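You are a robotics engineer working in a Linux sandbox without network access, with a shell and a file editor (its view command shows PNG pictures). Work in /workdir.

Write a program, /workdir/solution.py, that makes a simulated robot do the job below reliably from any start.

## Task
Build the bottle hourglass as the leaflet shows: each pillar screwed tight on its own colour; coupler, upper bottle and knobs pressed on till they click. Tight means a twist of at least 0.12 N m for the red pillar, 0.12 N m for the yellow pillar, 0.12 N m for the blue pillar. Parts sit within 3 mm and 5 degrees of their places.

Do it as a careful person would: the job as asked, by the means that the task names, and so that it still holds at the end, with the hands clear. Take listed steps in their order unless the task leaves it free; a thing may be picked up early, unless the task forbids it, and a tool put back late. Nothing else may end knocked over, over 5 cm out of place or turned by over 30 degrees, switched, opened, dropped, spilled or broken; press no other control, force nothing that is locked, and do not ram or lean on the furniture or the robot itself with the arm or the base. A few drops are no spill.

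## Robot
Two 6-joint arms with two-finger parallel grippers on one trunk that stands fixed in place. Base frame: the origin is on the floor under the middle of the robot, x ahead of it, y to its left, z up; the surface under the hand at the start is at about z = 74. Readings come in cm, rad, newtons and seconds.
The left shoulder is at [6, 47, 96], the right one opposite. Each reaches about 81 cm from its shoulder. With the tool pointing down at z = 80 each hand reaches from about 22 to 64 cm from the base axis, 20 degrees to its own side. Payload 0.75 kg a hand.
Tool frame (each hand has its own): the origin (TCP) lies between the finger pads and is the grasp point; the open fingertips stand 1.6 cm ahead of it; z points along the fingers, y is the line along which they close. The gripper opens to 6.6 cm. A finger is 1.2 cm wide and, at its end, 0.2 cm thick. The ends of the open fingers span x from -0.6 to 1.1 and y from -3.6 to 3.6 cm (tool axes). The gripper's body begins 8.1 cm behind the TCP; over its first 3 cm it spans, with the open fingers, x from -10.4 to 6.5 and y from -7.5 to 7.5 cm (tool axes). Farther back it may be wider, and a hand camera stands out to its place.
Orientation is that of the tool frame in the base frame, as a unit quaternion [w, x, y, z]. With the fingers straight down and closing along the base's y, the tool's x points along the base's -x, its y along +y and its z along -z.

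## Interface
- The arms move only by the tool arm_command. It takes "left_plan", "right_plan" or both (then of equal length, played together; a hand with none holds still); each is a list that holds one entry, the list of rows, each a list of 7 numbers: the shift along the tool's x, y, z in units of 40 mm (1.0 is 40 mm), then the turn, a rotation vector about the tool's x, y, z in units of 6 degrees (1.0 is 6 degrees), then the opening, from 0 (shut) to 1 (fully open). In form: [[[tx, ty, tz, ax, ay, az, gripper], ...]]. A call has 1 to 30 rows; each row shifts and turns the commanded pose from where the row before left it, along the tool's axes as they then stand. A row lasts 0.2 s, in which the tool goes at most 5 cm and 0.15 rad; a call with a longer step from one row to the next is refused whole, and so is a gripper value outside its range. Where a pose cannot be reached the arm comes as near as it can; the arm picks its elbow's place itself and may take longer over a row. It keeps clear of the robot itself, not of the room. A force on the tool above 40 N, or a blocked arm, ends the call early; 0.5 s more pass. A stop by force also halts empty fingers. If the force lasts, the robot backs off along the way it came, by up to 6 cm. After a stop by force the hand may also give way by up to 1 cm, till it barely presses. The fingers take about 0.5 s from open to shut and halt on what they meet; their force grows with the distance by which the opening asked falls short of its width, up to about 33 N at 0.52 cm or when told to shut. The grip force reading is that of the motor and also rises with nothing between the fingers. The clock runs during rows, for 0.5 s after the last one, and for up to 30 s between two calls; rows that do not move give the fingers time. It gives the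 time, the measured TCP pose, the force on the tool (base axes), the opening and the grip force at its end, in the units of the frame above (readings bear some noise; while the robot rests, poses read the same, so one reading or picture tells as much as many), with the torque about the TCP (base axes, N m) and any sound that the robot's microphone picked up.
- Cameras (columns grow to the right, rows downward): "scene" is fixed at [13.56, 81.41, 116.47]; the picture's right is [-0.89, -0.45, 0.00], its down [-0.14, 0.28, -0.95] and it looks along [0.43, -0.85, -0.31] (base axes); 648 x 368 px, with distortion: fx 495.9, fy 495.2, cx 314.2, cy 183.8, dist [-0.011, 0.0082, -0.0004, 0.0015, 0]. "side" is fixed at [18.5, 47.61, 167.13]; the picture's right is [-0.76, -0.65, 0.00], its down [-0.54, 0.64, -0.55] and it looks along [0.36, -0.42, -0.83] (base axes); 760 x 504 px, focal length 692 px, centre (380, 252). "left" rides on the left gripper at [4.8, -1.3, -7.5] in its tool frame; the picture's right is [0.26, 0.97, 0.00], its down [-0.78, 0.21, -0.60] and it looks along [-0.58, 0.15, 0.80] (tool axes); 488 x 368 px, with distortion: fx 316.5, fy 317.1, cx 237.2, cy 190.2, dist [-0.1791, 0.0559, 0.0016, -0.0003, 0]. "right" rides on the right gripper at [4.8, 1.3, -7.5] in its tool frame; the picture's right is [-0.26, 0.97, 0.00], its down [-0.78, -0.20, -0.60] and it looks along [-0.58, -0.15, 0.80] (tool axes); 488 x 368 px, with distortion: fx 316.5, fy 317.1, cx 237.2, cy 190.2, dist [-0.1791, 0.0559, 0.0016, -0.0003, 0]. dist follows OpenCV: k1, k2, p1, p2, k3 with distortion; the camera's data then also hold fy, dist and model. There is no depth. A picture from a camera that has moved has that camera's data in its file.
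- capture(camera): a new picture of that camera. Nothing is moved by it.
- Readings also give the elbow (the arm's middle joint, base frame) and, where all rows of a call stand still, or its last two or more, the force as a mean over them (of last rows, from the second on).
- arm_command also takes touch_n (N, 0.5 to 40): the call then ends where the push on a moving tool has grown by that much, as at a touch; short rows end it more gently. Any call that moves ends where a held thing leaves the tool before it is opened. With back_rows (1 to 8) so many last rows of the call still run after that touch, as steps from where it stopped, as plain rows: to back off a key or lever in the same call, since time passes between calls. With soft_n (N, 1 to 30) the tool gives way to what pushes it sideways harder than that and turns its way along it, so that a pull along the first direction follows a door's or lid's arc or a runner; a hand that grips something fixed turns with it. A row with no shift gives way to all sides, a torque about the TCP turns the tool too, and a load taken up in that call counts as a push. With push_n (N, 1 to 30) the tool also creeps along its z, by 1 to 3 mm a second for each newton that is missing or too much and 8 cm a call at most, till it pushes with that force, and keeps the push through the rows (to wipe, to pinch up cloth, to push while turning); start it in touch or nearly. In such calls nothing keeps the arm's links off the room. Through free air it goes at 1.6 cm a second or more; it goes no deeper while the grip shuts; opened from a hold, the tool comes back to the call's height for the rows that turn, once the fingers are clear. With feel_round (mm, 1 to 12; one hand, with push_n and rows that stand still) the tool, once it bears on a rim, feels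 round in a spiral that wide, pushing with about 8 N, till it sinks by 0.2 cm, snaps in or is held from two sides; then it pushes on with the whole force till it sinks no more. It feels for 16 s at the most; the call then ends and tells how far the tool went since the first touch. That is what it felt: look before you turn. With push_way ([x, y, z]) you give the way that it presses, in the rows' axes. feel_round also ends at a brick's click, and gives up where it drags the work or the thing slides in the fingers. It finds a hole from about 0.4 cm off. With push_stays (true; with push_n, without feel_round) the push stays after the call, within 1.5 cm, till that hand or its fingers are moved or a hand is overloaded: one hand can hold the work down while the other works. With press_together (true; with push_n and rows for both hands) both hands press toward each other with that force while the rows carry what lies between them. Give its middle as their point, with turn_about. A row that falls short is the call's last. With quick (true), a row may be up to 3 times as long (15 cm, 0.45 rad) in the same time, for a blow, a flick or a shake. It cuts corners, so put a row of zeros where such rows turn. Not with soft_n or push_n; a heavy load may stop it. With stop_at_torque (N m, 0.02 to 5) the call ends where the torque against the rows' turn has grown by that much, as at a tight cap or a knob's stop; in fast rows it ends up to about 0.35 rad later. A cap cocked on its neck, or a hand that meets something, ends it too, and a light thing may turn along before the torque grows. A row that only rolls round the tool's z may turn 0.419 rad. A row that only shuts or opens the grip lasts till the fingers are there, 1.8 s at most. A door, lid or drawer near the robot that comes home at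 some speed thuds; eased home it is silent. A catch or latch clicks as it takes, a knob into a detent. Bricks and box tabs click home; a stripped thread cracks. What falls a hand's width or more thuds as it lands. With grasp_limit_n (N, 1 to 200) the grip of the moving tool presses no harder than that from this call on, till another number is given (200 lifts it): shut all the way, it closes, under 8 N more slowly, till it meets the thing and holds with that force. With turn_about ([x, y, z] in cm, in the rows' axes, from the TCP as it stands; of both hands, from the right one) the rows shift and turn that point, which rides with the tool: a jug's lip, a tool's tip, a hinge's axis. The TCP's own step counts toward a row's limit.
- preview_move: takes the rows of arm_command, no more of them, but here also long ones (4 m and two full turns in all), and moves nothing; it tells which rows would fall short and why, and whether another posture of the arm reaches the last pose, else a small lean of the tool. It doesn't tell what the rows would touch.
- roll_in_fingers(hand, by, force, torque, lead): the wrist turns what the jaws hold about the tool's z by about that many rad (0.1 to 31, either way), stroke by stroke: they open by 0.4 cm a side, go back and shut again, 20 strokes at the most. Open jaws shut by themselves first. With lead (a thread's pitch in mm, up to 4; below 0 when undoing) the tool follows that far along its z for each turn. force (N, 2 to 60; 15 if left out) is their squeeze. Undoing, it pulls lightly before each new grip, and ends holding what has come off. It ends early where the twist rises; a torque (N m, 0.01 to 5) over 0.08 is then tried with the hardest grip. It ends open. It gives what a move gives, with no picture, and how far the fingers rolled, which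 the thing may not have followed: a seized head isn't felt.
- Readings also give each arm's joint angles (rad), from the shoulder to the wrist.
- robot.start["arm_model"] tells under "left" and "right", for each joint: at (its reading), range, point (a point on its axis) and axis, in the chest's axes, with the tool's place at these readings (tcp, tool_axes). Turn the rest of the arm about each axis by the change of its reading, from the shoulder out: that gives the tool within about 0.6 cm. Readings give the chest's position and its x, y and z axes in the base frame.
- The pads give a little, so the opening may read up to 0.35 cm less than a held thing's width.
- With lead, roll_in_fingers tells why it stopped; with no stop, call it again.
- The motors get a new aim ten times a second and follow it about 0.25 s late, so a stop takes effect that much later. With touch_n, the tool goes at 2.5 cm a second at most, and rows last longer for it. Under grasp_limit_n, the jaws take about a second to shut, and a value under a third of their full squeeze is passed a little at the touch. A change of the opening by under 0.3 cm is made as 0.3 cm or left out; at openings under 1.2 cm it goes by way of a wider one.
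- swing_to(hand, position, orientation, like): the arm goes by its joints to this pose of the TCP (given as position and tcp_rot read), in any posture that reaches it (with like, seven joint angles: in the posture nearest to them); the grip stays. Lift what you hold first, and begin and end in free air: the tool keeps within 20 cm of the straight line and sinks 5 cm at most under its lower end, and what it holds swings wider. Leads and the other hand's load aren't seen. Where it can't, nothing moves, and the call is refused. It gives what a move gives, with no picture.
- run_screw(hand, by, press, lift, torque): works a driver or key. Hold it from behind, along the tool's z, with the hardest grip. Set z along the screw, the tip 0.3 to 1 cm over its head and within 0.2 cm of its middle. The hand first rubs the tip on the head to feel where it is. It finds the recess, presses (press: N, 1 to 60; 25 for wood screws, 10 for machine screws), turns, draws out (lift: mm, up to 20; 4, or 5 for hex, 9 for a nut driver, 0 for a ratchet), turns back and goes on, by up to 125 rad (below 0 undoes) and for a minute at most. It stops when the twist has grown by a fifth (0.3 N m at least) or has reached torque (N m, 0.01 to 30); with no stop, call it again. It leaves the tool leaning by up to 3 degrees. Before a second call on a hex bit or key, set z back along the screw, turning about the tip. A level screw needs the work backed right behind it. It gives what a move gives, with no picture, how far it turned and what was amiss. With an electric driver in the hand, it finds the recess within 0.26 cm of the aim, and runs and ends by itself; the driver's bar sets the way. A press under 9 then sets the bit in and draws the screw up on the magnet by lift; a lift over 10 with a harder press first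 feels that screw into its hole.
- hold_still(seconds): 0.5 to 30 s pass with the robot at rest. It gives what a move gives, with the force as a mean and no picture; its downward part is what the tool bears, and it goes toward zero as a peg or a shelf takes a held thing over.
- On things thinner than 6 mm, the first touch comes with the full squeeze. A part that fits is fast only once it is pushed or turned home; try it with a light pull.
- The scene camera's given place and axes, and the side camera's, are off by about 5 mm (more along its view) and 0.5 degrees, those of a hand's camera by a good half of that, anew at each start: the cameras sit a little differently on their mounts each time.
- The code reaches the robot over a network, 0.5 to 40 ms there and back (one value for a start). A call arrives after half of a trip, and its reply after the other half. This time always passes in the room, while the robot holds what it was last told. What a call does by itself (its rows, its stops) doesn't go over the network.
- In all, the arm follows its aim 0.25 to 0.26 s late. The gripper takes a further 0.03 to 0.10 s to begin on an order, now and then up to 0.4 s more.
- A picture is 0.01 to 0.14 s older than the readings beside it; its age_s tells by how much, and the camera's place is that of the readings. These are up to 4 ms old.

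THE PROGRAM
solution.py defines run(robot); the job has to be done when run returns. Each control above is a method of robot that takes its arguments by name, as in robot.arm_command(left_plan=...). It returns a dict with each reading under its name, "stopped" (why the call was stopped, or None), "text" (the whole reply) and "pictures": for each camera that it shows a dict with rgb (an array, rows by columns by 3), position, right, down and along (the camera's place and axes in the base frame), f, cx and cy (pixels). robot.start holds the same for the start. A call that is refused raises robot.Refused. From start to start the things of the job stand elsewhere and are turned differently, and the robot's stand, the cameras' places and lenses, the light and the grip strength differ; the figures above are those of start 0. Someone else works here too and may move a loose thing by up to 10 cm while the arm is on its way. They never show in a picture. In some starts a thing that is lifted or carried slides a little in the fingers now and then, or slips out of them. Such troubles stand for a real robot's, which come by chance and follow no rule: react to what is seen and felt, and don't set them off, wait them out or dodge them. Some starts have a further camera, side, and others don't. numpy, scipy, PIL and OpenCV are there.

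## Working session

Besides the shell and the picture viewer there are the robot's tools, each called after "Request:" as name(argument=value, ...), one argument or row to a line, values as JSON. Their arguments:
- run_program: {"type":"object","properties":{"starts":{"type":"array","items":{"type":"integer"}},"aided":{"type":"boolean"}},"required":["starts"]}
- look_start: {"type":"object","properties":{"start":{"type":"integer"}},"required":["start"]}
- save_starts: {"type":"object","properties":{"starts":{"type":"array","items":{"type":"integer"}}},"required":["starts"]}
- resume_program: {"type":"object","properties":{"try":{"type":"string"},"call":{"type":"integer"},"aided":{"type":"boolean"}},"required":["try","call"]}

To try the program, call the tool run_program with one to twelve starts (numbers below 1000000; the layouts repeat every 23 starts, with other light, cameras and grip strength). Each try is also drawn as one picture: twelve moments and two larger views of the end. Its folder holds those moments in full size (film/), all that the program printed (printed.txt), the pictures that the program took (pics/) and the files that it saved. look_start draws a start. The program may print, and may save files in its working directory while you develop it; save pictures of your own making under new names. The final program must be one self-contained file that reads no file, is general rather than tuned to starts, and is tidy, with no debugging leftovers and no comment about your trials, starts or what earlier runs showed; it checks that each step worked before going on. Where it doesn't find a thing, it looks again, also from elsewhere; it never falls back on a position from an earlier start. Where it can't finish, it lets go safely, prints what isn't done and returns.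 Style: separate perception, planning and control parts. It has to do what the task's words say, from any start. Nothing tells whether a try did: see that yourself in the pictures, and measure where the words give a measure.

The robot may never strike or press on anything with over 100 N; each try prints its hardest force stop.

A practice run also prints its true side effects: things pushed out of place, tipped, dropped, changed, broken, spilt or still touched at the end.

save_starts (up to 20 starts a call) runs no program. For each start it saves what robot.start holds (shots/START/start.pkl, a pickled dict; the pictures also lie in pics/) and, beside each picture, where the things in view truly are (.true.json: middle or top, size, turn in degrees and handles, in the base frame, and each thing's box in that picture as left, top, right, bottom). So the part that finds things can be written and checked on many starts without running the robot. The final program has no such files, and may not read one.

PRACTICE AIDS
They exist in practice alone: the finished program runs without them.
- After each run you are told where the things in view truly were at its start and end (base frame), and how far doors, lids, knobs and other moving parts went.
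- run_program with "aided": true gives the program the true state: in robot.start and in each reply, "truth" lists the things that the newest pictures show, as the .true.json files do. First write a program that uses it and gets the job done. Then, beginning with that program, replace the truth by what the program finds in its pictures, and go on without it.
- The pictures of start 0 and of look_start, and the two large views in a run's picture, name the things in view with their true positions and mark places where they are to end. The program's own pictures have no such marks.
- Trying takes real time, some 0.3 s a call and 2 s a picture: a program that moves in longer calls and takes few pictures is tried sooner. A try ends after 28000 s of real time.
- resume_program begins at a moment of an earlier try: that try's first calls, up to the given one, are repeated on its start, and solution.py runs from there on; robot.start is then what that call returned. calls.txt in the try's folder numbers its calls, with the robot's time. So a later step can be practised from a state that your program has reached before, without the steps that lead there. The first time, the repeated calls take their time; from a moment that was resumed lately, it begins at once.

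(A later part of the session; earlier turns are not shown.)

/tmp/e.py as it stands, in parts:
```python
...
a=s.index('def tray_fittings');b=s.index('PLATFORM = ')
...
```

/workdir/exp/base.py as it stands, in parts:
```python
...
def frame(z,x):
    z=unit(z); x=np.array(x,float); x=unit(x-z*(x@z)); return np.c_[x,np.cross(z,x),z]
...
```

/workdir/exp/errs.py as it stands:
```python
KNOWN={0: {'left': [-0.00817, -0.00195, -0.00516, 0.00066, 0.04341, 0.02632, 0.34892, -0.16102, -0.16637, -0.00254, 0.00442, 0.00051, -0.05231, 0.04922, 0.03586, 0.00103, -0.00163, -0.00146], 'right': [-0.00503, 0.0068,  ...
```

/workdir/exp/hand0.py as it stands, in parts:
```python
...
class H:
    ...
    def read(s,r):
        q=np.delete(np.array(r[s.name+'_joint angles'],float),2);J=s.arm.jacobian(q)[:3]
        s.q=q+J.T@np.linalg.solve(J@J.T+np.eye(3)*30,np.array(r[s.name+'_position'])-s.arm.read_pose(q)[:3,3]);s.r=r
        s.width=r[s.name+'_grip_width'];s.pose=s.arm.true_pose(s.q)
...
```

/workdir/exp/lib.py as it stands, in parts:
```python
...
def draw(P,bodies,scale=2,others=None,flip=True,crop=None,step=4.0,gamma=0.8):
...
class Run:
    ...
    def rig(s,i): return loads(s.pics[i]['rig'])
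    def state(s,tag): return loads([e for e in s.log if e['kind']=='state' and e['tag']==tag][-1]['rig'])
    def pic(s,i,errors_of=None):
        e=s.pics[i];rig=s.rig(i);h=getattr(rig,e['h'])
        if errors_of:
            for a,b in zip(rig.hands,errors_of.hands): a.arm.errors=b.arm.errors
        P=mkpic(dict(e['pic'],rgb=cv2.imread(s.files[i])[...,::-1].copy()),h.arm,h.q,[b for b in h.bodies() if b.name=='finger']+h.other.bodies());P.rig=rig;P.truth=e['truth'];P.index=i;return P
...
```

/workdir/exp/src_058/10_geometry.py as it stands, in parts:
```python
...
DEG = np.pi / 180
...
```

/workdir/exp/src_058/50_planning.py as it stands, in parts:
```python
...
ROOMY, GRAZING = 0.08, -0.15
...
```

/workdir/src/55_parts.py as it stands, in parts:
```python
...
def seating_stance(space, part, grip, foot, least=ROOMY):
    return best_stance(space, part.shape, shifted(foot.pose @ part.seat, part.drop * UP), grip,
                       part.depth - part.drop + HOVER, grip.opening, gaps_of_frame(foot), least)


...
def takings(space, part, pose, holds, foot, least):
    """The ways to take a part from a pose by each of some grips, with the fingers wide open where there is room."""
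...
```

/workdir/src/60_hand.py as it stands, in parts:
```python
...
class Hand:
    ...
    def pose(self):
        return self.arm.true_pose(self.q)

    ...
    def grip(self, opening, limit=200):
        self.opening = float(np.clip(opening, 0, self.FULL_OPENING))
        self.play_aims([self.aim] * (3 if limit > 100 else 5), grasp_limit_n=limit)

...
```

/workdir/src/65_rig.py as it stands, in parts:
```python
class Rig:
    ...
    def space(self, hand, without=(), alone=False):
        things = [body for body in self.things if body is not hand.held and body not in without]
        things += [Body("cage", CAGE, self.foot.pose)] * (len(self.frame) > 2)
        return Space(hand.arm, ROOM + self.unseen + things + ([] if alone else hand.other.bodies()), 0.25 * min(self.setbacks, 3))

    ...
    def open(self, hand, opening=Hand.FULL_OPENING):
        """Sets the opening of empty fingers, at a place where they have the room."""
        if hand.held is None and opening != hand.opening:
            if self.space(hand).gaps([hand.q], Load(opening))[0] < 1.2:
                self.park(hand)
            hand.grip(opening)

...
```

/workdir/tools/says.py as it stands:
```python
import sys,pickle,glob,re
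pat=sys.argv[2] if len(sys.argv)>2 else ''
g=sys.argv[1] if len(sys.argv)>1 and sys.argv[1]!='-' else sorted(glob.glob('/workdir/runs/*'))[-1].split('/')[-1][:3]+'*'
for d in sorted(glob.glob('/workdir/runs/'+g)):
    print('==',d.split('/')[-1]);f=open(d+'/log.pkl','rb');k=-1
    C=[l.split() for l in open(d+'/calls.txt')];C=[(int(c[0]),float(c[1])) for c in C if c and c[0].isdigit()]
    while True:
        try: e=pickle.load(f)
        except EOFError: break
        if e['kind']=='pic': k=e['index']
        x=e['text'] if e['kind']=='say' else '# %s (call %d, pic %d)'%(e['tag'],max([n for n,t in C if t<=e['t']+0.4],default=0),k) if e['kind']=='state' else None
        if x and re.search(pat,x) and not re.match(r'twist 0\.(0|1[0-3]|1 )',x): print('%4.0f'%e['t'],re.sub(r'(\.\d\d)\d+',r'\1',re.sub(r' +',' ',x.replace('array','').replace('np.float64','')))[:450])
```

Request:
run_program(
  starts=[693,694,697,698,699,700,702,705,706,707,709,711],
)

```text
start 693: the program ran to its end; ended at 1627 s after 1155 calls; force stops 0; side effects: none; picture: runs/060_start693/film.png
truly, at the start (base frame, cm): hourglass foot middle [49.8, -1.3, 75.1], turned 165.0 degrees; brass collar middle [39.2, 11.8, 74.4], turned -116.0 degrees; brass collar middle [49.2, 30.2, 75.0], turned 9.0 degrees; brass collar middle [68.4, 38.1, 74.4], turned -117.0 degrees; three-armed yoke middle [51.9, 17.8, 76.0], turned 90.0 degrees; cork cup middle [47.0, -19.3, 75.7], turned 22.0 degrees; cork cup middle [39.9, -35.1, 75.7], turned -93.0 degrees; sand-filled mini bottle middle [59.6, -27.1, 79.1], turned 132.0 degrees; red pillar middle [65.3, 23.3, 86.0], turned -90.0 degrees; ball knob middle [60.4, 23.5, 75.7], turned -140.0 degrees; yellow pillar middle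 [65.3, 15.3, 86.0], turned -90.0 degrees; ball knob middle [34.4, 35.9, 75.0], turned 109.0 degrees; blue pillar middle [65.3, 31.3, 86.0], turned -90.0 degrees; ball knob middle [54.4, 32.9, 75.7], turned 141.0 degrees; neck coupler middle [50.3, -26.8, 76.1], turned -8.0 degrees; empty mini bottle middle [42.9, -28.4, 79.1], turned -66.0 degrees
truly, at the end (base frame, cm): hourglass foot middle [32.3, 3.4, 75.1], turned 176.0 degrees; brass collar middle [37.3, 5.8, 96.7], turned 8.0 degrees; brass collar middle [31.9, -2.2, 96.7], turned -177.0 degrees; brass collar middle [27.7, 6.5, 96.7], turned -97.0 degrees; three-armed yoke middle [31.2, 4.1, 95.8], turned 56.0 degrees; cork cup middle [32.3, 3.3, 76.4], turned 139.0 degrees; cork cup middle [32.3, 3.3, 94.9], turned -52.0 degrees; sand-filled mini bottle middle [32.3, 3.3, 81.1], turned 136.0 degrees; red pillar middle [31.9, -2.2, 86.8], turned -132.0 degrees; ball knob middle [37.4, 5.8, 98.3], turned -168.0 degrees; yellow pillar middle [37.4, 5.8, 86.8], turned -109.0 degrees; ball knob middle [31.9, -2.2, 98.3], turned -18.0 degrees; blue pillar middle [27.7, 6.5, 86.8], turned -146.0 degrees; ball knob middle [27.7, 6.5, 98.3], turned 112.0 degrees; neck coupler middle [32.3, 3.3, 85.7], turned -80.0 degrees; empty mini bottle middle [32.3, 3.4, 90.3], turned 95.0 degrees
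Setback: the blue pillar does not go onto its seat
Setback: the collar on the blue pillar cannot be taken as it lies

start 694: the program ran to its end; ended at 927 s after 484 calls; force stops 0; side effects: none; picture: runs/060_start694/film.png
truly, at the start (base frame, cm): hourglass foot middle [48.4, -7.4, 75.1], turned -88.0 degrees; brass collar middle [55.6, 4.7, 74.4], turned -109.0 degrees; brass collar middle [52.1, 22.4, 75.0], turned 83.0 degrees; brass collar middle [56.5, 29.3, 75.0], turned -88.0 degrees; three-armed yoke middle [51.6, 13.5, 76.0], turned 90.0 degrees; cork cup middle [42.4, -29.8, 75.7], turned 14.0 degrees; cork cup middle [45.3, -40.0, 75.7], turned -91.0 degrees; sand-filled mini bottle middle [65.3, -26.2, 79.1], turned 150.0 degrees; red pillar middle [65.0, 19.0, 86.0], turned -90.0 degrees; ball knob middle [42.6, 14.3, 75.7], turned -142.0 degrees; yellow pillar middle [65.0, 11.0, 86.0], turned -90.0 degrees; ball knob middle [61.1, 23.1, 75.7], turned -157.0 degrees; blue pillar middle [65.0, 27.0, 86.0], turned -90.0 degrees; ball knob middle [42.0, 4.9, 75.1], turned 108.0 degrees; neck coupler middle [54.2, -31.8, 76.1], turned -179.0 degrees; empty mini bottle middle [60.1, -35.0, 79.1], turned -175.0 degrees
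truly, at the end (base frame, cm): hourglass foot middle [33.3, 3.2, 75.1], turned -78.0 degrees; brass collar middle [55.6, 4.7, 74.4], turned -109.0 degrees; brass collar middle [52.5, 24.7, 75.0], turned 78.0 degrees; brass collar middle [57.6, 31.2, 75.0], turned -94.0 degrees; three-armed yoke middle [51.2, 16.0, 76.0], turned 85.0 degrees; cork cup middle [42.4, -29.8, 75.7], turned 14.0 degrees; cork cup middle [45.3, -40.0, 75.7], turned -91.0 degrees; sand-filled mini bottle middle [65.3, -26.2, 79.1], turned 150.0 degrees; red pillar middle [30.4, 39.9, 75.0], turned -94.0 degrees; ball knob middle [42.3, 17.6, 75.7], turned -148.0 degrees; yellow pillar middle [64.2, 12.1, 86.0], turned -96.0 degrees; ball knob middle [61.5, 24.6, 75.7], turned -163.0 degrees; blue pillar middle [65.8, 28.1, 86.0], turned -96.0 degrees; ball knob middle [40.4, 8.5, 75.1], turned 54.0 degrees; neck coupler middle [54.2, -31.8, 76.1], turned -179.0 degrees; empty mini bottle middle [60.1, -35.0, 79.1], turned -175.0 degrees
Setback: the red pillar is not seen over its seat
Setback: the red pillar does not go onto its seat
Setback: the red pillar does not go onto its seat
Setback: the red pillar does not go onto its seat
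Setback: the red pillar does not go onto its seat
Setback: the red pillar does not go onto its seat
Setback: the left arm fell short
Setback: the left arm fell short

start 697: the program ran to its end; ended at 1546 s after 1089 calls; force stops 0; side effects: none; picture: runs/060_start697/film.png
truly, at the start (base frame, cm): hourglass foot middle [46.0, -11.3, 75.1], turned -96.0 degrees; brass collar middle [53.2, 18.1, 75.0], turned -176.0 degrees; brass collar middle [54.4, 28.4, 74.4], turned -3.0 degrees; brass collar middle [42.6, 12.8, 75.0], turned 163.0 degrees; three-armed yoke middle [51.6, 8.5, 76.0], turned 90.0 degrees; cork cup middle [40.8, -26.4, 75.7], turned 133.0 degrees; cork cup middle [43.3, -44.4, 75.7], turned -92.0 degrees; sand-filled mini bottle middle [60.2, -36.0, 79.1], turned 83.0 degrees; red pillar middle [65.0, 14.0, 86.0], turned -90.0 degrees; ball knob middle [49.1, 25.3, 75.7], turned 31.0 degrees; yellow pillar middle [65.0, 6.0, 86.0], turned -90.0 degrees; ball knob middle [60.8, 16.3, 75.7], turned 22.0 degrees; blue pillar middle [65.0, 22.0, 86.0], turned -90.0 degrees; ball knob middle [61.0, 10.6, 75.7], turned 137.0 degrees; neck coupler middle [51.0, -30.4, 76.1], turned -17.0 degrees; empty mini bottle middle [50.9, -43.1, 79.1], turned 177.0 degrees
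truly, at the end (base frame, cm): hourglass foot middle [28.9, 3.7, 75.1], turned -84.0 degrees; brass collar middle [34.5, 4.3, 96.7], turned 160.0 degrees; brass collar middle [26.6, -1.4, 96.7], turned -161.0 degrees; brass collar middle [25.6, 8.3, 96.7], turned -102.0 degrees; three-armed yoke middle [28.1, 4.8, 95.8], turned 36.0 degrees; cork cup middle [28.9, 3.7, 76.4], turned -90.0 degrees; cork cup middle [28.9, 3.7, 94.9], turned 124.0 degrees; sand-filled mini bottle middle [28.9, 3.7, 81.1], turned -115.0 degrees; red pillar middle [34.5, 4.3, 86.8], turned -118.0 degrees; ball knob middle [34.5, 4.3, 98.3], turned 32.0 degrees; yellow pillar middle [25.6, 8.3, 86.8], turned -136.0 degrees; ball knob middle [25.6, 8.3, 98.3], turned -36.0 degrees; blue pillar middle [26.6, -1.4, 86.8], turned -21.0 degrees; ball knob middle [26.6, -1.3, 98.3], turned 94.0 degrees; neck coupler middle [28.9, 3.7, 85.7], turned 92.0 degrees; empty mini bottle middle [28.9, 3.7, 90.3], turned -20.0 degrees
Setback: something keeps the fingers from the knob on the yellow pillar

start 698: the program ran to its end; ended at 1727 s after 1185 calls; force stops 0; side effects: none; picture: runs/060_start698/film.png
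truly, at the start (base frame, cm): hourglass foot middle [53.0, -6.8, 75.1], turned 155.0 degrees; brass collar middle [59.7, 26.9, 75.0], turned -16.0 degrees; brass collar middle [39.2, 19.7, 74.4], turned 71.0 degrees; brass collar middle [42.1, 8.1, 75.0], turned 2.0 degrees; three-armed yoke middle [51.6, 13.5, 76.0], turned 90.0 degrees; cork cup middle [43.8, -31.7, 75.7], turned -101.0 degrees; cork cup middle [46.8, -39.8, 75.7], turned -91.0 degrees; sand-filled mini bottle middle [54.5, -40.7, 79.1], turned 132.0 degrees; red pillar middle [65.0, 19.0, 86.0], turned -90.0 degrees; ball knob middle [61.0, 38.9, 75.0], turned -150.0 degrees; yellow pillar middle [65.0, 11.0, 86.0], turned -90.0 degrees; ball knob middle [66.8, 38.2, 75.0], turned 43.0 degrees; blue pillar middle [65.0, 27.0, 86.0], turned -90.0 degrees; ball knob middle [55.3, 28.8, 75.7], turned -12.0 degrees; neck coupler middle [36.7, -43.8, 75.4], turned -94.0 degrees; empty mini bottle middle [57.1, -26.7, 79.1], turned 59.0 degrees
truly, at the end (base frame, cm): hourglass foot middle [29.7, 2.8, 75.1], turned 166.0 degrees; brass collar middle [25.7, 6.6, 96.7], turned -60.0 degrees; brass collar middle [35.1, 4.3, 96.7], turned -159.0 degrees; brass collar middle [28.4, -2.7, 96.7], turned 86.0 degrees; three-armed yoke middle [28.8, 3.7, 95.8], turned 46.0 degrees; cork cup middle [29.7, 2.7, 76.4], turned 65.0 degrees; cork cup middle [29.7, 2.7, 94.9], turned -30.0 degrees; sand-filled mini bottle middle [29.7, 2.7, 81.1], turned 139.0 degrees; red pillar middle [28.4, -2.7, 86.8], turned -136.0 degrees; ball knob middle [35.1, 4.3, 98.3], turned -79.0 degrees; yellow pillar middle [35.1, 4.3, 86.8], turned -134.0 degrees; ball knob middle [25.7, 6.6, 98.3], turned 30.0 degrees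; blue pillar middle [25.7, 6.6, 86.8], turned -164.0 degrees; ball knob middle [28.4, -2.7, 98.3], turned -176.0 degrees; neck coupler middle [29.7, 2.7, 85.7], turned -164.0 degrees; empty mini bottle middle [29.7, 2.7, 90.3], turned 105.0 degrees
Setback: the blue pillar does not go onto its seat
Setback: the lower cup cannot be seated as it is held

start 699: the program ran to its end; ended at 1606 s after 1133 calls; force stops 0; side effects: none; picture: runs/060_start699/film.png
truly, at the start (base frame, cm): hourglass foot middle [42.4, -0.9, 75.1], turned -165.0 degrees; brass collar middle [61.0, 32.4, 75.0], turned -16.0 degrees; brass collar middle [39.6, 23.0, 74.4], turned -77.0 degrees; brass collar middle [61.6, 24.9, 75.0], turned 23.0 degrees; three-armed yoke middle [52.4, 20.7, 76.0], turned 89.0 degrees; cork cup middle [47.4, -27.5, 75.7], turned -81.0 degrees; cork cup middle [46.9, -36.9, 75.7], turned -80.0 degrees; sand-filled mini bottle middle [61.9, -20.0, 79.1], turned -80.0 degrees; red pillar middle [65.8, 26.0, 86.0], turned -91.0 degrees; ball knob middle [44.6, 16.6, 75.7], turned -179.0 degrees; yellow pillar middle [65.7, 18.0, 86.0], turned -91.0 degrees; ball knob middle [43.3, 36.3, 75.7], turned -108.0 degrees; blue pillar middle [65.9, 34.0, 86.0], turned -91.0 degrees; ball knob middle [56.1, 33.2, 75.7], turned 34.0 degrees; neck coupler middle [53.7, -36.9, 76.1], turned 104.0 degrees; empty mini bottle middle [60.1, -28.1, 79.1], turned 57.0 degrees
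truly, at the end (base frame, cm): hourglass foot middle [32.7, 5.6, 75.1], turned -160.0 degrees; brass collar middle [27.2, 6.6, 96.7], turned -28.0 degrees; brass collar middle [36.3, 9.9, 96.7], turned 59.0 degrees; brass collar middle [34.6, 0.4, 96.7], turned -54.0 degrees; three-armed yoke middle [31.3, 5.9, 95.8], turned 80.0 degrees; cork cup middle [32.6, 5.6, 76.4], turned -17.0 degrees; cork cup middle [32.7, 5.6, 94.9], turned 165.0 degrees; sand-filled mini bottle middle [32.6, 5.6, 81.1], turned -44.0 degrees; red pillar middle [34.6, 0.4, 86.8], turned -123.0 degrees; ball knob middle [36.3, 9.9, 98.3], turned 162.0 degrees; yellow pillar middle [36.3, 9.9, 86.8], turned -114.0 degrees; ball knob middle [34.6, 0.3, 98.3], turned 3.0 degrees; blue pillar middle [27.2, 6.6, 86.8], turned -138.0 degrees; ball knob middle [27.2, 6.6, 98.3], turned 2.0 degrees; neck coupler middle [32.6, 5.6, 85.7], turned 78.0 degrees; empty mini bottle middle [32.6, 5.6, 90.3], turned 137.0 degrees
Setback: the lower cup does not sit
Setback: the collar on the red pillar cannot be taken as it lies
Setback: the collar on the blue pillar cannot be taken as it lies
Setback: the collar on the blue pillar cannot be taken as it lies
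Setback: the collar on the blue pillar cannot be taken as it lies

start 700: the program ran to its end; ended at 1519 s after 1059 calls; force stops 0; side effects: none; picture: runs/060_start700/film.png
truly, at the start (base frame, cm): hourglass foot middle [49.8, -1.6, 75.1], turned 112.0 degrees; brass collar middle [52.3, 34.9, 75.0], turned -134.0 degrees; brass collar middle [41.0, 20.6, 75.0], turned -128.0 degrees; brass collar middle [59.0, 21.6, 75.0], turned 101.0 degrees; three-armed yoke middle [50.6, 19.6, 76.0], turned 91.0 degrees; cork cup middle [53.3, -21.9, 75.7], turned 143.0 degrees; cork cup middle [42.7, -34.7, 75.7], turned -94.0 degrees; sand-filled mini bottle middle [61.0, -25.4, 79.1], turned 177.0 degrees; red pillar middle [63.9, 25.3, 86.0], turned -89.0 degrees; ball knob middle [57.1, 30.3, 75.7], turned 107.0 degrees; yellow pillar middle [64.0, 17.3, 86.0], turned -89.0 degrees; ball knob middle [44.5, 28.2, 75.7], turned -82.0 degrees; blue pillar middle [63.8, 33.3, 86.0], turned -89.0 degrees; ball knob middle [41.9, 13.4, 75.7], turned -108.0 degrees; neck coupler middle [62.8, -18.3, 76.1], turned 164.0 degrees; empty mini bottle middle [56.0, -38.7, 79.1], turned 114.0 degrees
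truly, at the end (base frame, cm): hourglass foot middle [31.6, 4.7, 75.1], turned 128.0 degrees; brass collar middle [30.8, 10.2, 96.7], turned -172.0 degrees; brass collar middle [36.8, 2.6, 96.7], turned 143.0 degrees; brass collar middle [27.2, 1.3, 96.7], turned 65.0 degrees; three-armed yoke middle [31.4, 6.1, 95.8], turned 8.0 degrees; cork cup middle [31.6, 4.7, 76.4], turned -39.0 degrees; cork cup middle [31.6, 4.7, 94.9], turned -56.0 degrees; sand-filled mini bottle middle [31.5, 4.6, 81.1], turned -101.0 degrees; red pillar middle [27.2, 1.3, 86.8], turned -127.0 degrees; ball knob middle [27.2, 1.3, 98.3], turned 45.0 degrees; yellow pillar middle [36.8, 2.6, 86.8], turned -140.0 degrees; ball knob middle [36.8, 2.6, 98.3], turned 136.0 degrees; blue pillar middle [30.8, 10.3, 86.8], turned -134.0 degrees; ball knob middle [30.8, 10.3, 98.3], turned -105.0 degrees; neck coupler middle [31.5, 4.6, 85.7], turned -136.0 degrees; empty mini bottle middle [31.6, 4.7, 90.3], turned 160.0 degrees
Setback: the collar on the yellow pillar cannot be taken as it lies

start 702: the program ran to its end; ended at 1676 s after 1173 calls; force stops 0; side effects: none; picture: runs/060_start702/film.png
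truly, at the start (base frame, cm): hourglass foot middle [47.5, -0.1, 75.1], turned -93.0 degrees; brass collar middle [46.8, 38.4, 74.4], turned 79.0 degrees; brass collar middle [65.2, 9.9, 74.4], turned 43.0 degrees; brass collar middle [39.3, 24.6, 74.4], turned -112.0 degrees; three-armed yoke middle [51.6, 18.5, 76.0], turned 90.0 degrees; cork cup middle [39.4, -17.6, 75.7], turned 60.0 degrees; cork cup middle [43.3, -32.3, 75.7], turned -93.0 degrees; sand-filled mini bottle middle [54.4, -33.8, 79.1], turned 118.0 degrees; red pillar middle [65.0, 24.0, 86.0], turned -90.0 degrees; ball knob middle [39.1, 29.9, 75.1], turned -22.0 degrees; yellow pillar middle [65.0, 16.0, 86.0], turned -90.0 degrees; ball knob middle [61.0, 25.8, 75.7], turned -88.0 degrees; blue pillar middle [65.0, 32.0, 86.0], turned -90.0 degrees; ball knob middle [67.4, 27.7, 75.7], turned -98.0 degrees; neck coupler middle [40.0, -25.6, 76.1], turned 90.0 degrees; empty mini bottle middle [50.3, -16.9, 79.1], turned 176.0 degrees
truly, at the end (base frame, cm): hourglass foot middle [33.1, 3.0, 75.1], turned -87.0 degrees; brass collar middle [30.0, 7.7, 96.7], turned 129.0 degrees; brass collar middle [30.5, -2.0, 96.7], turned -13.0 degrees; brass collar middle [38.6, 3.3, 96.7], turned 6.0 degrees; three-armed yoke middle [32.4, 1.7, 95.8], turned 153.0 degrees; cork cup middle [33.1, 3.0, 76.4], turned -160.0 degrees; cork cup middle [33.1, 3.0, 94.9], turned -51.0 degrees; sand-filled mini bottle middle [33.1, 2.9, 81.1], turned -139.0 degrees; red pillar middle [38.7, 3.3, 86.8], turned -117.0 degrees; ball knob middle [38.7, 3.3, 98.3], turned -83.0 degrees; yellow pillar middle [30.0, 7.7, 86.8], turned -117.0 degrees; ball knob middle [30.0, 7.7, 98.3], turned -137.0 degrees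; blue pillar middle [30.5, -2.0, 86.8], turned -64.0 degrees; ball knob middle [30.5, -2.0, 98.3], turned -102.0 degrees; neck coupler middle [33.1, 2.9, 85.7], turned 113.0 degrees; empty mini bottle middle [33.1, 2.9, 90.3], turned -144.0 degrees
Setback: the left arm cannot follow the line
Setback: the collar on the blue pillar cannot be taken as it lies

start 705: the program ran to its end; ended at 1666 s after 1168 calls; force stops 0; side effects: none; picture: runs/060_start705/film.png
truly, at the start (base frame, cm): hourglass foot middle [48.3, -5.4, 75.1], turned 3.0 degrees; brass collar middle [66.2, 20.3, 75.0], turned 136.0 degrees; brass collar middle [64.0, 30.5, 75.0], turned 164.0 degrees; brass collar middle [49.8, 33.4, 74.4], turned -50.0 degrees; three-armed yoke middle [56.6, 13.5, 76.0], turned 90.0 degrees; cork cup middle [56.2, -20.9, 75.7], turned 74.0 degrees; cork cup middle [47.3, -37.0, 75.7], turned -95.0 degrees; sand-filled mini bottle middle [65.2, -28.1, 79.1], turned -29.0 degrees; red pillar middle [70.0, 19.0, 86.0], turned -90.0 degrees; ball knob middle [60.1, 29.0, 75.7], turned 101.0 degrees; yellow pillar middle [70.0, 11.0, 86.0], turned -90.0 degrees; ball knob middle [60.8, 22.4, 75.7], turned -150.0 degrees; blue pillar middle [70.0, 27.0, 86.0], turned -90.0 degrees; ball knob middle [44.2, 24.9, 75.1], turned -23.0 degrees; neck coupler middle [53.0, -39.5, 76.1], turned -21.0 degrees; empty mini bottle middle [60.7, -37.3, 79.1], turned 37.0 degrees
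truly, at the end (base frame, cm): hourglass foot middle [33.3, 4.2, 75.1], turned 9.0 degrees; brass collar middle [29.0, 0.6, 96.7], turned 96.0 degrees; brass collar middle [38.5, 2.2, 96.7], turned -162.0 degrees; brass collar middle [32.4, 9.7, 96.7], turned 168.0 degrees; three-armed yoke middle [33.1, 5.5, 95.8], turned 9.0 degrees; cork cup middle [33.3, 4.1, 76.4], turned 85.0 degrees; cork cup middle [33.3, 4.1, 94.9], turned 91.0 degrees; sand-filled mini bottle middle [33.3, 4.1, 81.1], turned 72.0 degrees; red pillar middle [32.4, 9.7, 86.8], turned -126.0 degrees; ball knob middle [29.0, 0.6, 98.3], turned 77.0 degrees; yellow pillar middle [29.0, 0.6, 86.8], turned -110.0 degrees; ball knob middle [38.5, 2.2, 98.3], turned 172.0 degrees; blue pillar middle [38.5, 2.2, 86.8], turned 160.0 degrees; ball knob middle [32.4, 9.7, 98.3], turned -96.0 degrees; neck coupler middle [33.3, 4.1, 85.7], turned -20.0 degrees; empty mini bottle middle [33.3, 4.1, 90.3], turned 90.0 degrees
Setback: the empty bottle cannot be seated as it is held

start 706: the program ran to its end; ended at 1807 s after 1238 calls; force stops 0; side effects: none; picture: runs/060_start706/film.png
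truly, at the start (base frame, cm): hourglass foot middle [55.8, -0.8, 75.1], turned 77.0 degrees; brass collar middle [54.0, 30.1, 75.0], turned -138.0 degrees; brass collar middle [51.0, 38.4, 74.4], turned 0.0 degrees; brass collar middle [60.8, 25.4, 75.0], turned -86.0 degrees; three-armed yoke middle [51.0, 18.0, 76.0], turned 90.0 degrees; cork cup middle [56.3, -17.3, 75.7], turned -121.0 degrees; cork cup middle [45.7, -33.5, 75.7], turned -93.0 degrees; sand-filled mini bottle middle [64.1, -20.5, 79.1], turned -93.0 degrees; red pillar middle [64.4, 23.5, 86.0], turned -90.0 degrees; ball knob middle [63.4, 42.8, 75.1], turned 138.0 degrees; yellow pillar middle [64.4, 15.5, 86.0], turned -90.0 degrees; ball knob middle [59.4, 20.3, 75.7], turned 79.0 degrees; blue pillar middle [64.4, 31.5, 86.0], turned -90.0 degrees; ball knob middle [58.2, 35.0, 75.7], turned 75.0 degrees; neck coupler middle [36.5, -16.6, 75.4], turned 94.0 degrees; empty mini bottle middle [61.4, -30.3, 79.1], turned -84.0 degrees
truly, at the end (base frame, cm): hourglass foot middle [31.3, 5.2, 75.1], turned 83.0 degrees; brass collar middle [25.7, 5.9, 96.7], turned 179.0 degrees; brass collar middle [33.5, 0.1, 96.7], turned -160.0 degrees; brass collar middle [34.6, 9.6, 96.7], turned -54.0 degrees; three-armed yoke middle [29.9, 5.3, 95.8], turned 83.0 degrees; cork cup middle [31.2, 5.2, 76.4], turned -124.0 degrees; cork cup middle [31.3, 5.2, 94.9], turned 122.0 degrees; sand-filled mini bottle middle [31.2, 5.3, 81.1], turned -53.0 degrees; red pillar middle [25.7, 5.9, 86.8], turned -167.0 degrees; ball knob middle [34.6, 9.7, 98.3], turned -87.0 degrees; yellow pillar middle [33.4, 0.0, 86.8], turned -152.0 degrees; ball knob middle [33.4, 0.0, 98.3], turned 56.0 degrees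; blue pillar middle [34.6, 9.7, 86.8], turned -134.0 degrees; ball knob middle [25.7, 5.9, 98.3], turned 159.0 degrees; neck coupler middle [31.3, 5.3, 85.7], turned -113.0 degrees; empty mini bottle middle [31.3, 5.2, 90.3], turned 5.0 degrees
Setback: the lower cup cannot be seated as it is held
Setback: the lower cup cannot be seated as it is held
Setback: something keeps the fingers from the lower cup
Setback: something keeps the fingers from the lower cup
Setback: the collar on the blue pillar cannot be taken as it lies
Setback: the collar on the blue pillar cannot be taken as it lies
Setback: the collar on the blue pillar cannot be taken as it lies
Setback: the collar on the blue pillar cannot be taken as it lies

start 707: the program ran to its end; ended at 1244 s after 886 calls; force stops 0; side effects: none; picture: runs/060_start707/film.png
truly, at the start (base frame, cm): hourglass foot middle [49.0, 0.9, 75.1], turned 92.0 degrees; brass collar middle [61.0, 33.2, 75.0], turned -4.0 degrees; brass collar middle [55.6, 32.3, 75.0], turned 14.0 degrees; brass collar middle [42.6, 21.9, 75.0], turned -136.0 degrees; three-armed yoke middle [51.6, 18.5, 76.0], turned 90.0 degrees; cork cup middle [49.7, -13.3, 75.7], turned -114.0 degrees; cork cup middle [46.9, -32.0, 75.7], turned -89.0 degrees; sand-filled mini bottle middle [45.8, -23.7, 79.1], turned -97.0 degrees; red pillar middle [65.0, 24.0, 86.0], turned -90.0 degrees; ball knob middle [61.0, 26.7, 75.7], turned -155.0 degrees; yellow pillar middle [65.0, 16.0, 86.0], turned -90.0 degrees; ball knob middle [59.9, 18.0, 75.7], turned -114.0 degrees; blue pillar middle [65.0, 32.0, 86.0], turned -90.0 degrees; ball knob middle [61.2, 44.1, 75.0], turned -149.0 degrees; neck coupler middle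 [66.2, -26.4, 76.1], turned 39.0 degrees; empty mini bottle middle [57.8, -30.3, 79.1], turned -109.0 degrees
truly, at the end (base frame, cm): hourglass foot middle [31.2, 4.5, 75.1], turned 81.0 degrees; brass collar middle [61.0, 33.2, 75.0], turned -4.0 degrees; brass collar middle [25.7, 5.3, 96.7], turned -38.0 degrees; brass collar middle [42.6, 21.9, 75.0], turned -136.0 degrees; three-armed yoke middle [29.9, 4.7, 95.8], turned 81.0 degrees; cork cup middle [31.2, 4.5, 76.4], turned -36.0 degrees; cork cup middle [31.3, 4.6, 94.9], turned 90.0 degrees; sand-filled mini bottle middle [31.2, 4.6, 81.1], turned -75.0 degrees; red pillar middle [25.7, 5.3, 86.8], turned -139.0 degrees; ball knob middle [61.0, 26.7, 75.7], turned -155.0 degrees; yellow pillar middle [33.3, -0.7, 86.8], turned -174.0 degrees; ball knob middle [59.9, 18.0, 75.7], turned -114.0 degrees; blue pillar middle [34.7, 8.9, 86.8], turned -128.0 degrees; ball knob middle [61.2, 44.1, 75.0], turned -149.0 degrees; neck coupler middle [31.2, 4.5, 85.7], turned -165.0 degrees; empty mini bottle middle [31.2, 4.5, 90.3], turned -20.0 degrees
Setback: the collar on the yellow pillar cannot be taken as it lies
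Setback: the collar on the yellow pillar cannot be taken as it lies
Setback: the collar on the yellow pillar cannot be taken as it lies
Setback: the collar on the yellow pillar cannot be taken as it lies
Setback: the collar on the yellow pillar cannot be taken as it lies
Setback: the collar on the yellow pillar cannot be taken as it lies
Setback: the collar on the yellow pillar cannot be taken as it lies
Setback: the collar on the yellow pillar cannot be taken as it lies

start 709: the program ran to its end; ended at 1619 s after 1124 calls; force stops 0; side effects: none; picture: runs/060_start709/film.png
truly, at the start (base frame, cm): hourglass foot middle [46.7, -8.4, 75.1], turned -101.0 degrees; brass collar middle [44.2, 28.6, 75.0], turned 168.0 degrees; brass collar middle [39.1, 16.7, 75.0], turned -162.0 degrees; brass collar middle [63.7, 21.0, 75.0], turned 75.0 degrees; three-armed yoke middle [48.3, 13.0, 76.0], turned 85.0 degrees; cork cup middle [40.1, -26.2, 75.2], turned -85.0 degrees; cork cup middle [46.0, -40.7, 75.7], turned -94.0 degrees; sand-filled mini bottle middle [60.5, -29.5, 79.1], turned 86.0 degrees; red pillar middle [62.2, 17.2, 86.0], turned -95.0 degrees; ball knob middle [49.0, 29.9, 75.7], turned 130.0 degrees; yellow pillar middle [61.4, 9.2, 86.0], turned -95.0 degrees; ball knob middle [51.1, 23.7, 75.7], turned -164.0 degrees; blue pillar middle [62.9, 25.2, 86.0], turned -95.0 degrees; ball knob middle [57.1, 25.3, 75.7], turned 66.0 degrees; neck coupler middle [55.2, -26.1, 76.1], turned -109.0 degrees; empty mini bottle middle [56.1, -40.5, 79.1], turned 87.0 degrees
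truly, at the end (base frame, cm): hourglass foot middle [29.7, 0.1, 75.1], turned -91.0 degrees; brass collar middle [27.0, 4.9, 96.7], turned -36.0 degrees; brass collar middle [35.3, 0.1, 96.7], turned -29.0 degrees; brass collar middle [26.9, -4.7, 96.7], turned 63.0 degrees; three-armed yoke middle [29.0, -1.1, 95.8], turned 150.0 degrees; cork cup middle [29.7, 0.1, 76.4], turned -99.0 degrees; cork cup middle [29.7, 0.0, 94.9], turned 152.0 degrees; sand-filled mini bottle middle [29.7, 0.1, 81.1], turned -164.0 degrees; red pillar middle [35.3, 0.0, 86.8], turned -123.0 degrees; ball knob middle [35.3, 0.0, 98.3], turned -18.0 degrees; yellow pillar middle [26.9, 5.0, 86.8], turned -126.0 degrees; ball knob middle [26.9, -4.7, 98.3], turned 155.0 degrees; blue pillar middle [26.9, -4.7, 86.8], turned -11.0 degrees; ball knob middle [26.9, 5.0, 98.3], turned 35.0 degrees; neck coupler middle [29.7, 0.1, 85.7], turned 43.0 degrees; empty mini bottle middle [29.6, 0.0, 90.3], turned 131.0 degrees
Setback: something keeps the fingers from the blue pillar
Setback: the collar on the blue pillar cannot be taken as it lies
Setback: the collar on the blue pillar cannot be taken as it lies
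Setback: the collar on the blue pillar cannot be taken as it lies
Setback: the collar on the blue pillar cannot be taken as it lies
Setback: the collar on the blue pillar cannot be taken as it lies

start 711: the program ran to its end; ended at 1591 s after 1149 calls; force stops 0; side effects: none; picture: runs/060_start711/film.png
truly, at the start (base frame, cm): hourglass foot middle [54.6, 0.8, 75.1], turned -3.0 degrees; brass collar middle [40.1, 38.0, 74.4], turned 145.0 degrees; brass collar middle [62.2, 27.9, 75.0], turned -73.0 degrees; brass collar middle [43.0, 21.4, 75.0], turned 53.0 degrees; three-armed yoke middle [51.6, 18.5, 76.0], turned 90.0 degrees; cork cup middle [39.1, -13.7, 75.3], turned -29.0 degrees; cork cup middle [44.9, -30.2, 75.7], turned -97.0 degrees; sand-filled mini bottle middle [56.2, -16.8, 79.1], turned 160.0 degrees; red pillar middle [65.0, 24.0, 86.0], turned -90.0 degrees; ball knob middle [60.3, 20.8, 75.7], turned 94.0 degrees; yellow pillar middle [65.0, 16.0, 86.0], turned -90.0 degrees; ball knob middle [40.3, 9.9, 75.1], turned -87.0 degrees; blue pillar middle [65.0, 32.0, 86.0], turned -90.0 degrees; ball knob middle [52.7, 38.3, 75.1], turned 132.0 degrees; neck coupler middle [55.3, -31.7, 76.1], turned 133.0 degrees; empty mini bottle middle [62.5, -32.3, 79.1], turned -97.0 degrees
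truly, at the end (base frame, cm): hourglass foot middle [29.6, 3.3, 75.1], turned -13.0 degrees; brass collar middle [30.9, 8.8, 96.7], turned -64.0 degrees; brass collar middle [33.6, -0.5, 96.7], turned -146.0 degrees; brass collar middle [24.2, 1.7, 96.7], turned 176.0 degrees; three-armed yoke middle [28.2, 3.0, 95.8], turned 107.0 degrees; cork cup middle [29.6, 3.3, 76.4], turned -65.0 degrees; cork cup middle [29.6, 3.4, 94.9], turned -46.0 degrees; sand-filled mini bottle middle [29.6, 3.3, 81.1], turned -140.0 degrees; red pillar middle [30.8, 8.8, 86.8], turned -110.0 degrees; ball knob middle [24.2, 1.7, 98.3], turned 69.0 degrees; yellow pillar middle [24.2, 1.7, 86.8], turned -162.0 degrees; ball knob middle [33.6, -0.5, 98.3], turned -54.0 degrees; blue pillar middle [33.6, -0.5, 86.8], turned 144.0 degrees; ball knob middle [30.8, 8.8, 98.3], turned 150.0 degrees; neck coupler middle [29.6, 3.3, 85.7], turned 156.0 degrees; empty mini bottle middle [29.6, 3.3, 90.3], turned -90.0 degrees
Setback: something keeps the fingers from the red pillar
Setback: the lower cup cannot be seated as it is held
Setback: the sand bottle slipped out of the fingers
Setback: the collar on the blue pillar cannot be taken as it lies
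```

```bash
cd /workdir; python tools/says.py '060_start707' | awk '$1>1000' | cut -c1-200 | tail -50
```

```text
1053 # mounted upper cup (call 750, pic 170)
1062 neighbours [('tray f', 682, 0.78, ([-0.03, 0.07, 0.21]))]
1073 took yoke 2.16 2.1 75 0.97
1082 sight [(314, 0.78), (136, 0.75)]
1082 bring [-0.06 0.12 0.07 0.01 -0.01 0. ]
1092 sight [(1169, 0.77), (270, 0.77), (529, 0.87)]
1098 land [-0.12 -0.05 0. ] 0.18
1100 land [-0. -0.04 0. ] 0.25
1101 enter [-0.02 0. 0. ] [-0.04 0.01 -0.3 ]
1104 press 2.0 [ 0.02 -0. 0.03] [-3.8 9.7 -1.5] 2.14 
1108 sight [(815, 0.76), (359, 0.85)]
1108 seated yoke 0.84 [-0.01 -0.04 0. ] 0.07
1108 TRUTH yoke [] []
1108 # mounted yoke (call 791, pic 180)
1119 neighbours [('tray f', 925, 0.82, ([ 0.08, 0.02, -0.11])), ('collar', 147, 0.76, ([-0.19, 0.05, -0.02]))]
1132 took collar on the red pillar 1.89 1.8 70 0.21
1138 sight [(666, 0.79), (114, 0.65)]
1138 bring [ 0.08 -0.02 0.04 0.07 0.06 0. ]
1144 sight [(1835, 0.79), (266, 0.77), (222, 0.7)]
1153 sight [(1755, 0.8), (250, 0.77), (224, 0.66)]
1162 sight [(1828, 0.79), (267, 0.77), (223, 0.67)]
1168 land [0.15 0.07 0. ] 0.22
1170 land [-0.05 -0.04 0. ] 0.21
1171 enter [-0. 0.02 0. ] [ 0.02 0.05 -0.67]
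1173 press 2.0 [-0.05 0.06 -0.25] [ 0. -0.4 -5.5] 1.89 
1178 sight [(1534, 0.76), (141, 0.66)]
1178 seated collar on the red pillar 0.66 [ 0.06 -0.05 0.04] 1.72
1178 TRUTH collar on the red pillar [] []
1178 # mounted collar on the red pillar (call 843, pic 196)
1189 neighbours [('tray f', 1072, 0.79, ([0.01, 0.09, 0.06]))]
1189 RETRY the collar on the yellow pillar cannot be taken as it lies
1195 neighbours [('tray f', 767, 0.76, ([-0.04, -0.04, -0.05]))]
1195 RETRY the collar on the yellow pillar cannot be taken as it lies
1202 neighbours [('tray f', 849, 0.81, ([ 0.12, -0.09, 0.05]))]
1202 RETRY the collar on the yellow pillar cannot be taken as it lies
1211 neighbours [('tray f', 674, 0.74, ([-0.02, 0.1 , -0.04]))]
1211 RETRY the collar on the yellow pillar cannot be taken as it lies
1221 neighbours [('tray f', 827, 0.78, ([ 0. , 0.04, -0.05]))]
1221 RETRY the collar on the yellow pillar cannot be taken as it lies
1230 neighbours [('tray f', 963, 0.77, ([-0.13, -0.06, 0.15]))]
1230 RETRY the collar on the yellow pillar cannot be taken as it lies
1238 neighbours [('tray f', 991, 0.83, ([ 0.02, -0. , -0.01]))]
1238 RETRY the collar on the yellow pillar cannot be taken as it lies
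1244 neighbours [('tray f', 1079, 0.83, ([ 0.04, 0. , -0.04]))]
1244 RETRY the collar on the yellow pillar cannot be taken as it lies
1244 EXC ne 2566, in persist / return step(rig, *arguments) / File "solution.py", line 2579, in fit_up_to / mount(rig, part) / ~~~~~^^^^^^^^^^^ / File "solution.py", line 2433, in mount / pick(rig, ha
1244 cpu 184.10
1244 # end (call 886, pic 212)
1244 cpu 184.11
1244 # end (call 886, pic 212)
```

```bash
cd /workdir; python tools/says.py '060_start694' | cut -c1-180 | head -90
```

```text
== 060_start694
   0 weak None
  87 missing []
  87 # surveyed (call 82, pic 31)
  98 sight [(238, 0.9)]
 100 sight [(204, 0.84)]
 103 land [-0.05 -0.04 0. ] 0.15
 105 hole [0. 0. 0.] [ 0.22 0.13 -0.39]
 114 slid [ 0.65 -0.25 -0.4 ]
 197 foot [32.75 3.76] [1. 2. 2. 2. 1. 3. 1. 1. 1. 2. 2. 1. 1. 2. 1. 1. 1. 2. 1. 1. 4. 2. 2. 1. 1. 1. 1. 1.]
 197 # calibrated (call 144, pic 47)
 215 neighbours [('blue p', 464, 0.16, ([-0.22, 0.49, 0.54]))]
 228 took red pillar 1.18 1.3 25 0.87
 234 sight [(0, 0.0), (209, 0.77)]
 234 bring [ 0.05 -0.12 0.2 0.02 0.01 -0. ]
 247 find_in_fingers 0.27
 247 sight [(633, 0.87), (505, 0.35)]
 247 RETRY the red pillar is not seen over its seat
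 263 find_in_fingers 0.34
 263 sight [(0, 0.0), (207, 0.74)]
 263 bring [ 0.07 -0.04 0.1 -0.29 -0.2 -0. ]
 270 sight [(0, 0.0), (205, 0.8)]
 270 bring [-0.05 0.05 -0.01 0. 0. -0. ]
 283 find_in_fingers 0.44
 283 sight [(557, 0.75), (522, 0.44)]
 300 land [ 0.01 -0.05 0. ] 0.04
 300 enter [-0.04 0.06 0. ] [-0.02 -0.1 -0.24]
 303 stir [ 0.13 0.03 -0.24] [ 1.5 -0.7 5.8]
 311 find_in_fingers 0.42
 311 sight [(563, 0.82), (514, 0.43)]
 329 land [ 0.29 0.3 -0. ] -0.05
 333 land [ 0.05 0.32 -0. ] -0.02
 336 land [0.14 0.1 0. ] 0.01
 339 land [0. 0.05 0. ] 0.04
 340 enter [-0.01 0.03 0. ] [ 0.11 -0.24 -0.12]
 343 stir [ 0.02 -0.12 -0.13] [-0.5 -1.8 4.3]
 351 find_in_fingers 0.40
 351 sight [(567, 0.8), (490, 0.42)]
 372 find_in_fingers 0.31
 372 sight [(562, 0.78), (493, 0.38)]
 387 SETBACK the right arm refused a move: it found no way there; nothing moved
 393 find_in_fingers 0.27
 393 sight [(581, 0.82), (513, 0.38)]
 411 land [ 0.02 -0.08 0. ] 0.28
 412 enter [-0.01 0.08 0. ] [ 0.24 -0.16 0.04]
 414 stir [ 0.23 -0.22 0. ] [-2.6 2.2 5.4]
 416 RETRY the red pillar does not go onto its seat
 418 sight [(0, 0.0), (189, 0.72)]
 418 bring [ 0.05 -0.06 -0.11 -0.02 -0.02 -0. ]
 432 find_in_fingers 0.36
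 432 sight [(728, 0.81), (464, 0.36)]
 449 land [-0.02 -0.16 0. ] 0.38
 453 land [ 0.04 -0.05 0. ] 0.37
 454 enter [-0.04 0.05 0. ] [ 0.38 -0.48 0.37]
 461 find_in_fingers 0.37
 461 sight [(717, 0.82), (463, 0.37)]
 478 land [-0.01 -0.01 0. ] 0.24
 479 enter [-0.02 -0.03 0. ] [ 0.27 -0.39 0.23]
 481 stir [ 0.35 -0.54 0.22] [0.1 3.8 8. ]
 489 find_in_fingers 0.35
 489 sight [(704, 0.85), (461, 0.38)]
 511 find_in_fingers 0.34
 511 sight [(685, 0.84), (460, 0.36)]
 528 land [-0.01 0.06 0. ] 0.13
 529 enter [-0.09 0. -0. ] [-0.01 -0.25 -0.09]
 531 stir [ 0.04 -0.27 -0.1 ] [-1.8 4.9 7. ]
 533 RETRY the red pillar does not go onto its seat
 559 neighbours []
 571 took red pillar 1.23 1.3 25 -0.03
 582 sight [(0, 0.0), (203, 0.8)]
 582 bring [-0.39 -0.01 -0.05 -0.01 0.03 0. ]
 594 find_in_fingers 0.41
 594 sight [(730, 0.84), (486, 0.41)]
 610 land [-0.06 0.09 0. ] 0.29
 612 land [ 0.02 -0.02 0. ] 0.20
 614 enter [-0.06 -0. 0. ] [ 0.43 -0.19 0.2 ]
 615 stir [ 0.27 -0.15 0.18] [-1.9 8.1 8.7]
 624 find_in_fingers 0.42
 624 sight [(735, 0.85), (484, 0.43)]
 640 land [-0.06 -0.03 0. ] 0.22
 641 enter [-0.03 -0.03 -0. ] [ 0.33 -0.27 0.08]
 643 stir [ 0.27 -0.15 0.09] [-0.8 7.5 7.4]
 651 find_in_fingers 0.41
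 651 sight [(710, 0.86), (483, 0.42)]
 668 land [ 0.01 -0.09 0. ] 0.25
 670 land [-0.03 0.1 0. ] 0.15
 673 land [0.01 0.05 0. ] 0.20
 674 enter [-0.12 0.02 0. ] [-0.02 -0.07 -0.06]
 676 stir [ 0.05 -0.03 -0.08] [-0.3 7.1 7.1]
 678 RETRY the red pillar does not go onto its seat
```

```bash
cd /workdir; cat > exp/p17.py <<'E'
exec(open('/workdir/exp/lib.py').read())
say=lambda *a:print(*a)
R=Run('060_start707');rig=R.state('end');p=rig.parts[10];h=rig.left
print(p.pose, [ (q.name[:6],q.middle) for q in rig.parts[9:]])
rig.setbacks=0
sp=rig.space(h,[p],alone=True)
for t in takings(sp,p,p.pose,p.grips,rig.foot,GRAZING): print('take',t.merit,round(np.arcsin(-t.grip.pose[2,2])/DEG),seating_stance(sp,p,t.grip,rig.foot) is not None)
print(rig.foot.pose[:3,3],[ (b.name[:6],(b.pose-rig.foot.pose@b.seat)[:3,3].round(2)) for b in rig.frame[1:]])
ims=[draw(R.pic(i),[R.pic(i+1).rig.parts[10] if i<211 else p],1.5) for i in (196,197,200,201)]
cv2.imwrite('v/a.png',np.vstack([np.hstack(ims[:2]),np.hstack(ims[2:])]))
E
python exp/p17.py
```

```text
[[-1.    0.    0.03 42.3 ]
 [-0.    1.   -0.03 22.23]
 [-0.03 -0.03 -1.   75.33]
 [ 0.    0.    0.    1.  ]] [('collar', array([25.41,  5.54, 96.77])), ('collar', array([42.31, 22.22, 74.93])), ('collar', array([60.59, 33.76, 74.97])), ('knob o', array([60.58, 44.77, 75.16])), ('knob o', array([60.71, 27.24, 75.75])), ('knob o', array([59.75, 18.4 , 75.75]))]
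[31.03  4.71 74.  ] [('red pi', array([-0.16,  0.07,  0.06])), ('yellow', array([-0.,  0.,  0.])), ('blue p', array([-0.,  0.,  0.])), ('lower ', array([-0.03, -0.01,  0.06])), ('sand b', array([-0.12, -0.03,  0.01])), ('couple', array([-0.06,  0.03, -0.03])), ('empty ', array([-0.05,  0.13, -0.02])), ('upper ', array([0.02, 0.09, 0.01])), ('yoke', array([0.01, 0.04, 0.  ])), ('collar', array([-0.05,  0.05,  0.04]))]
```

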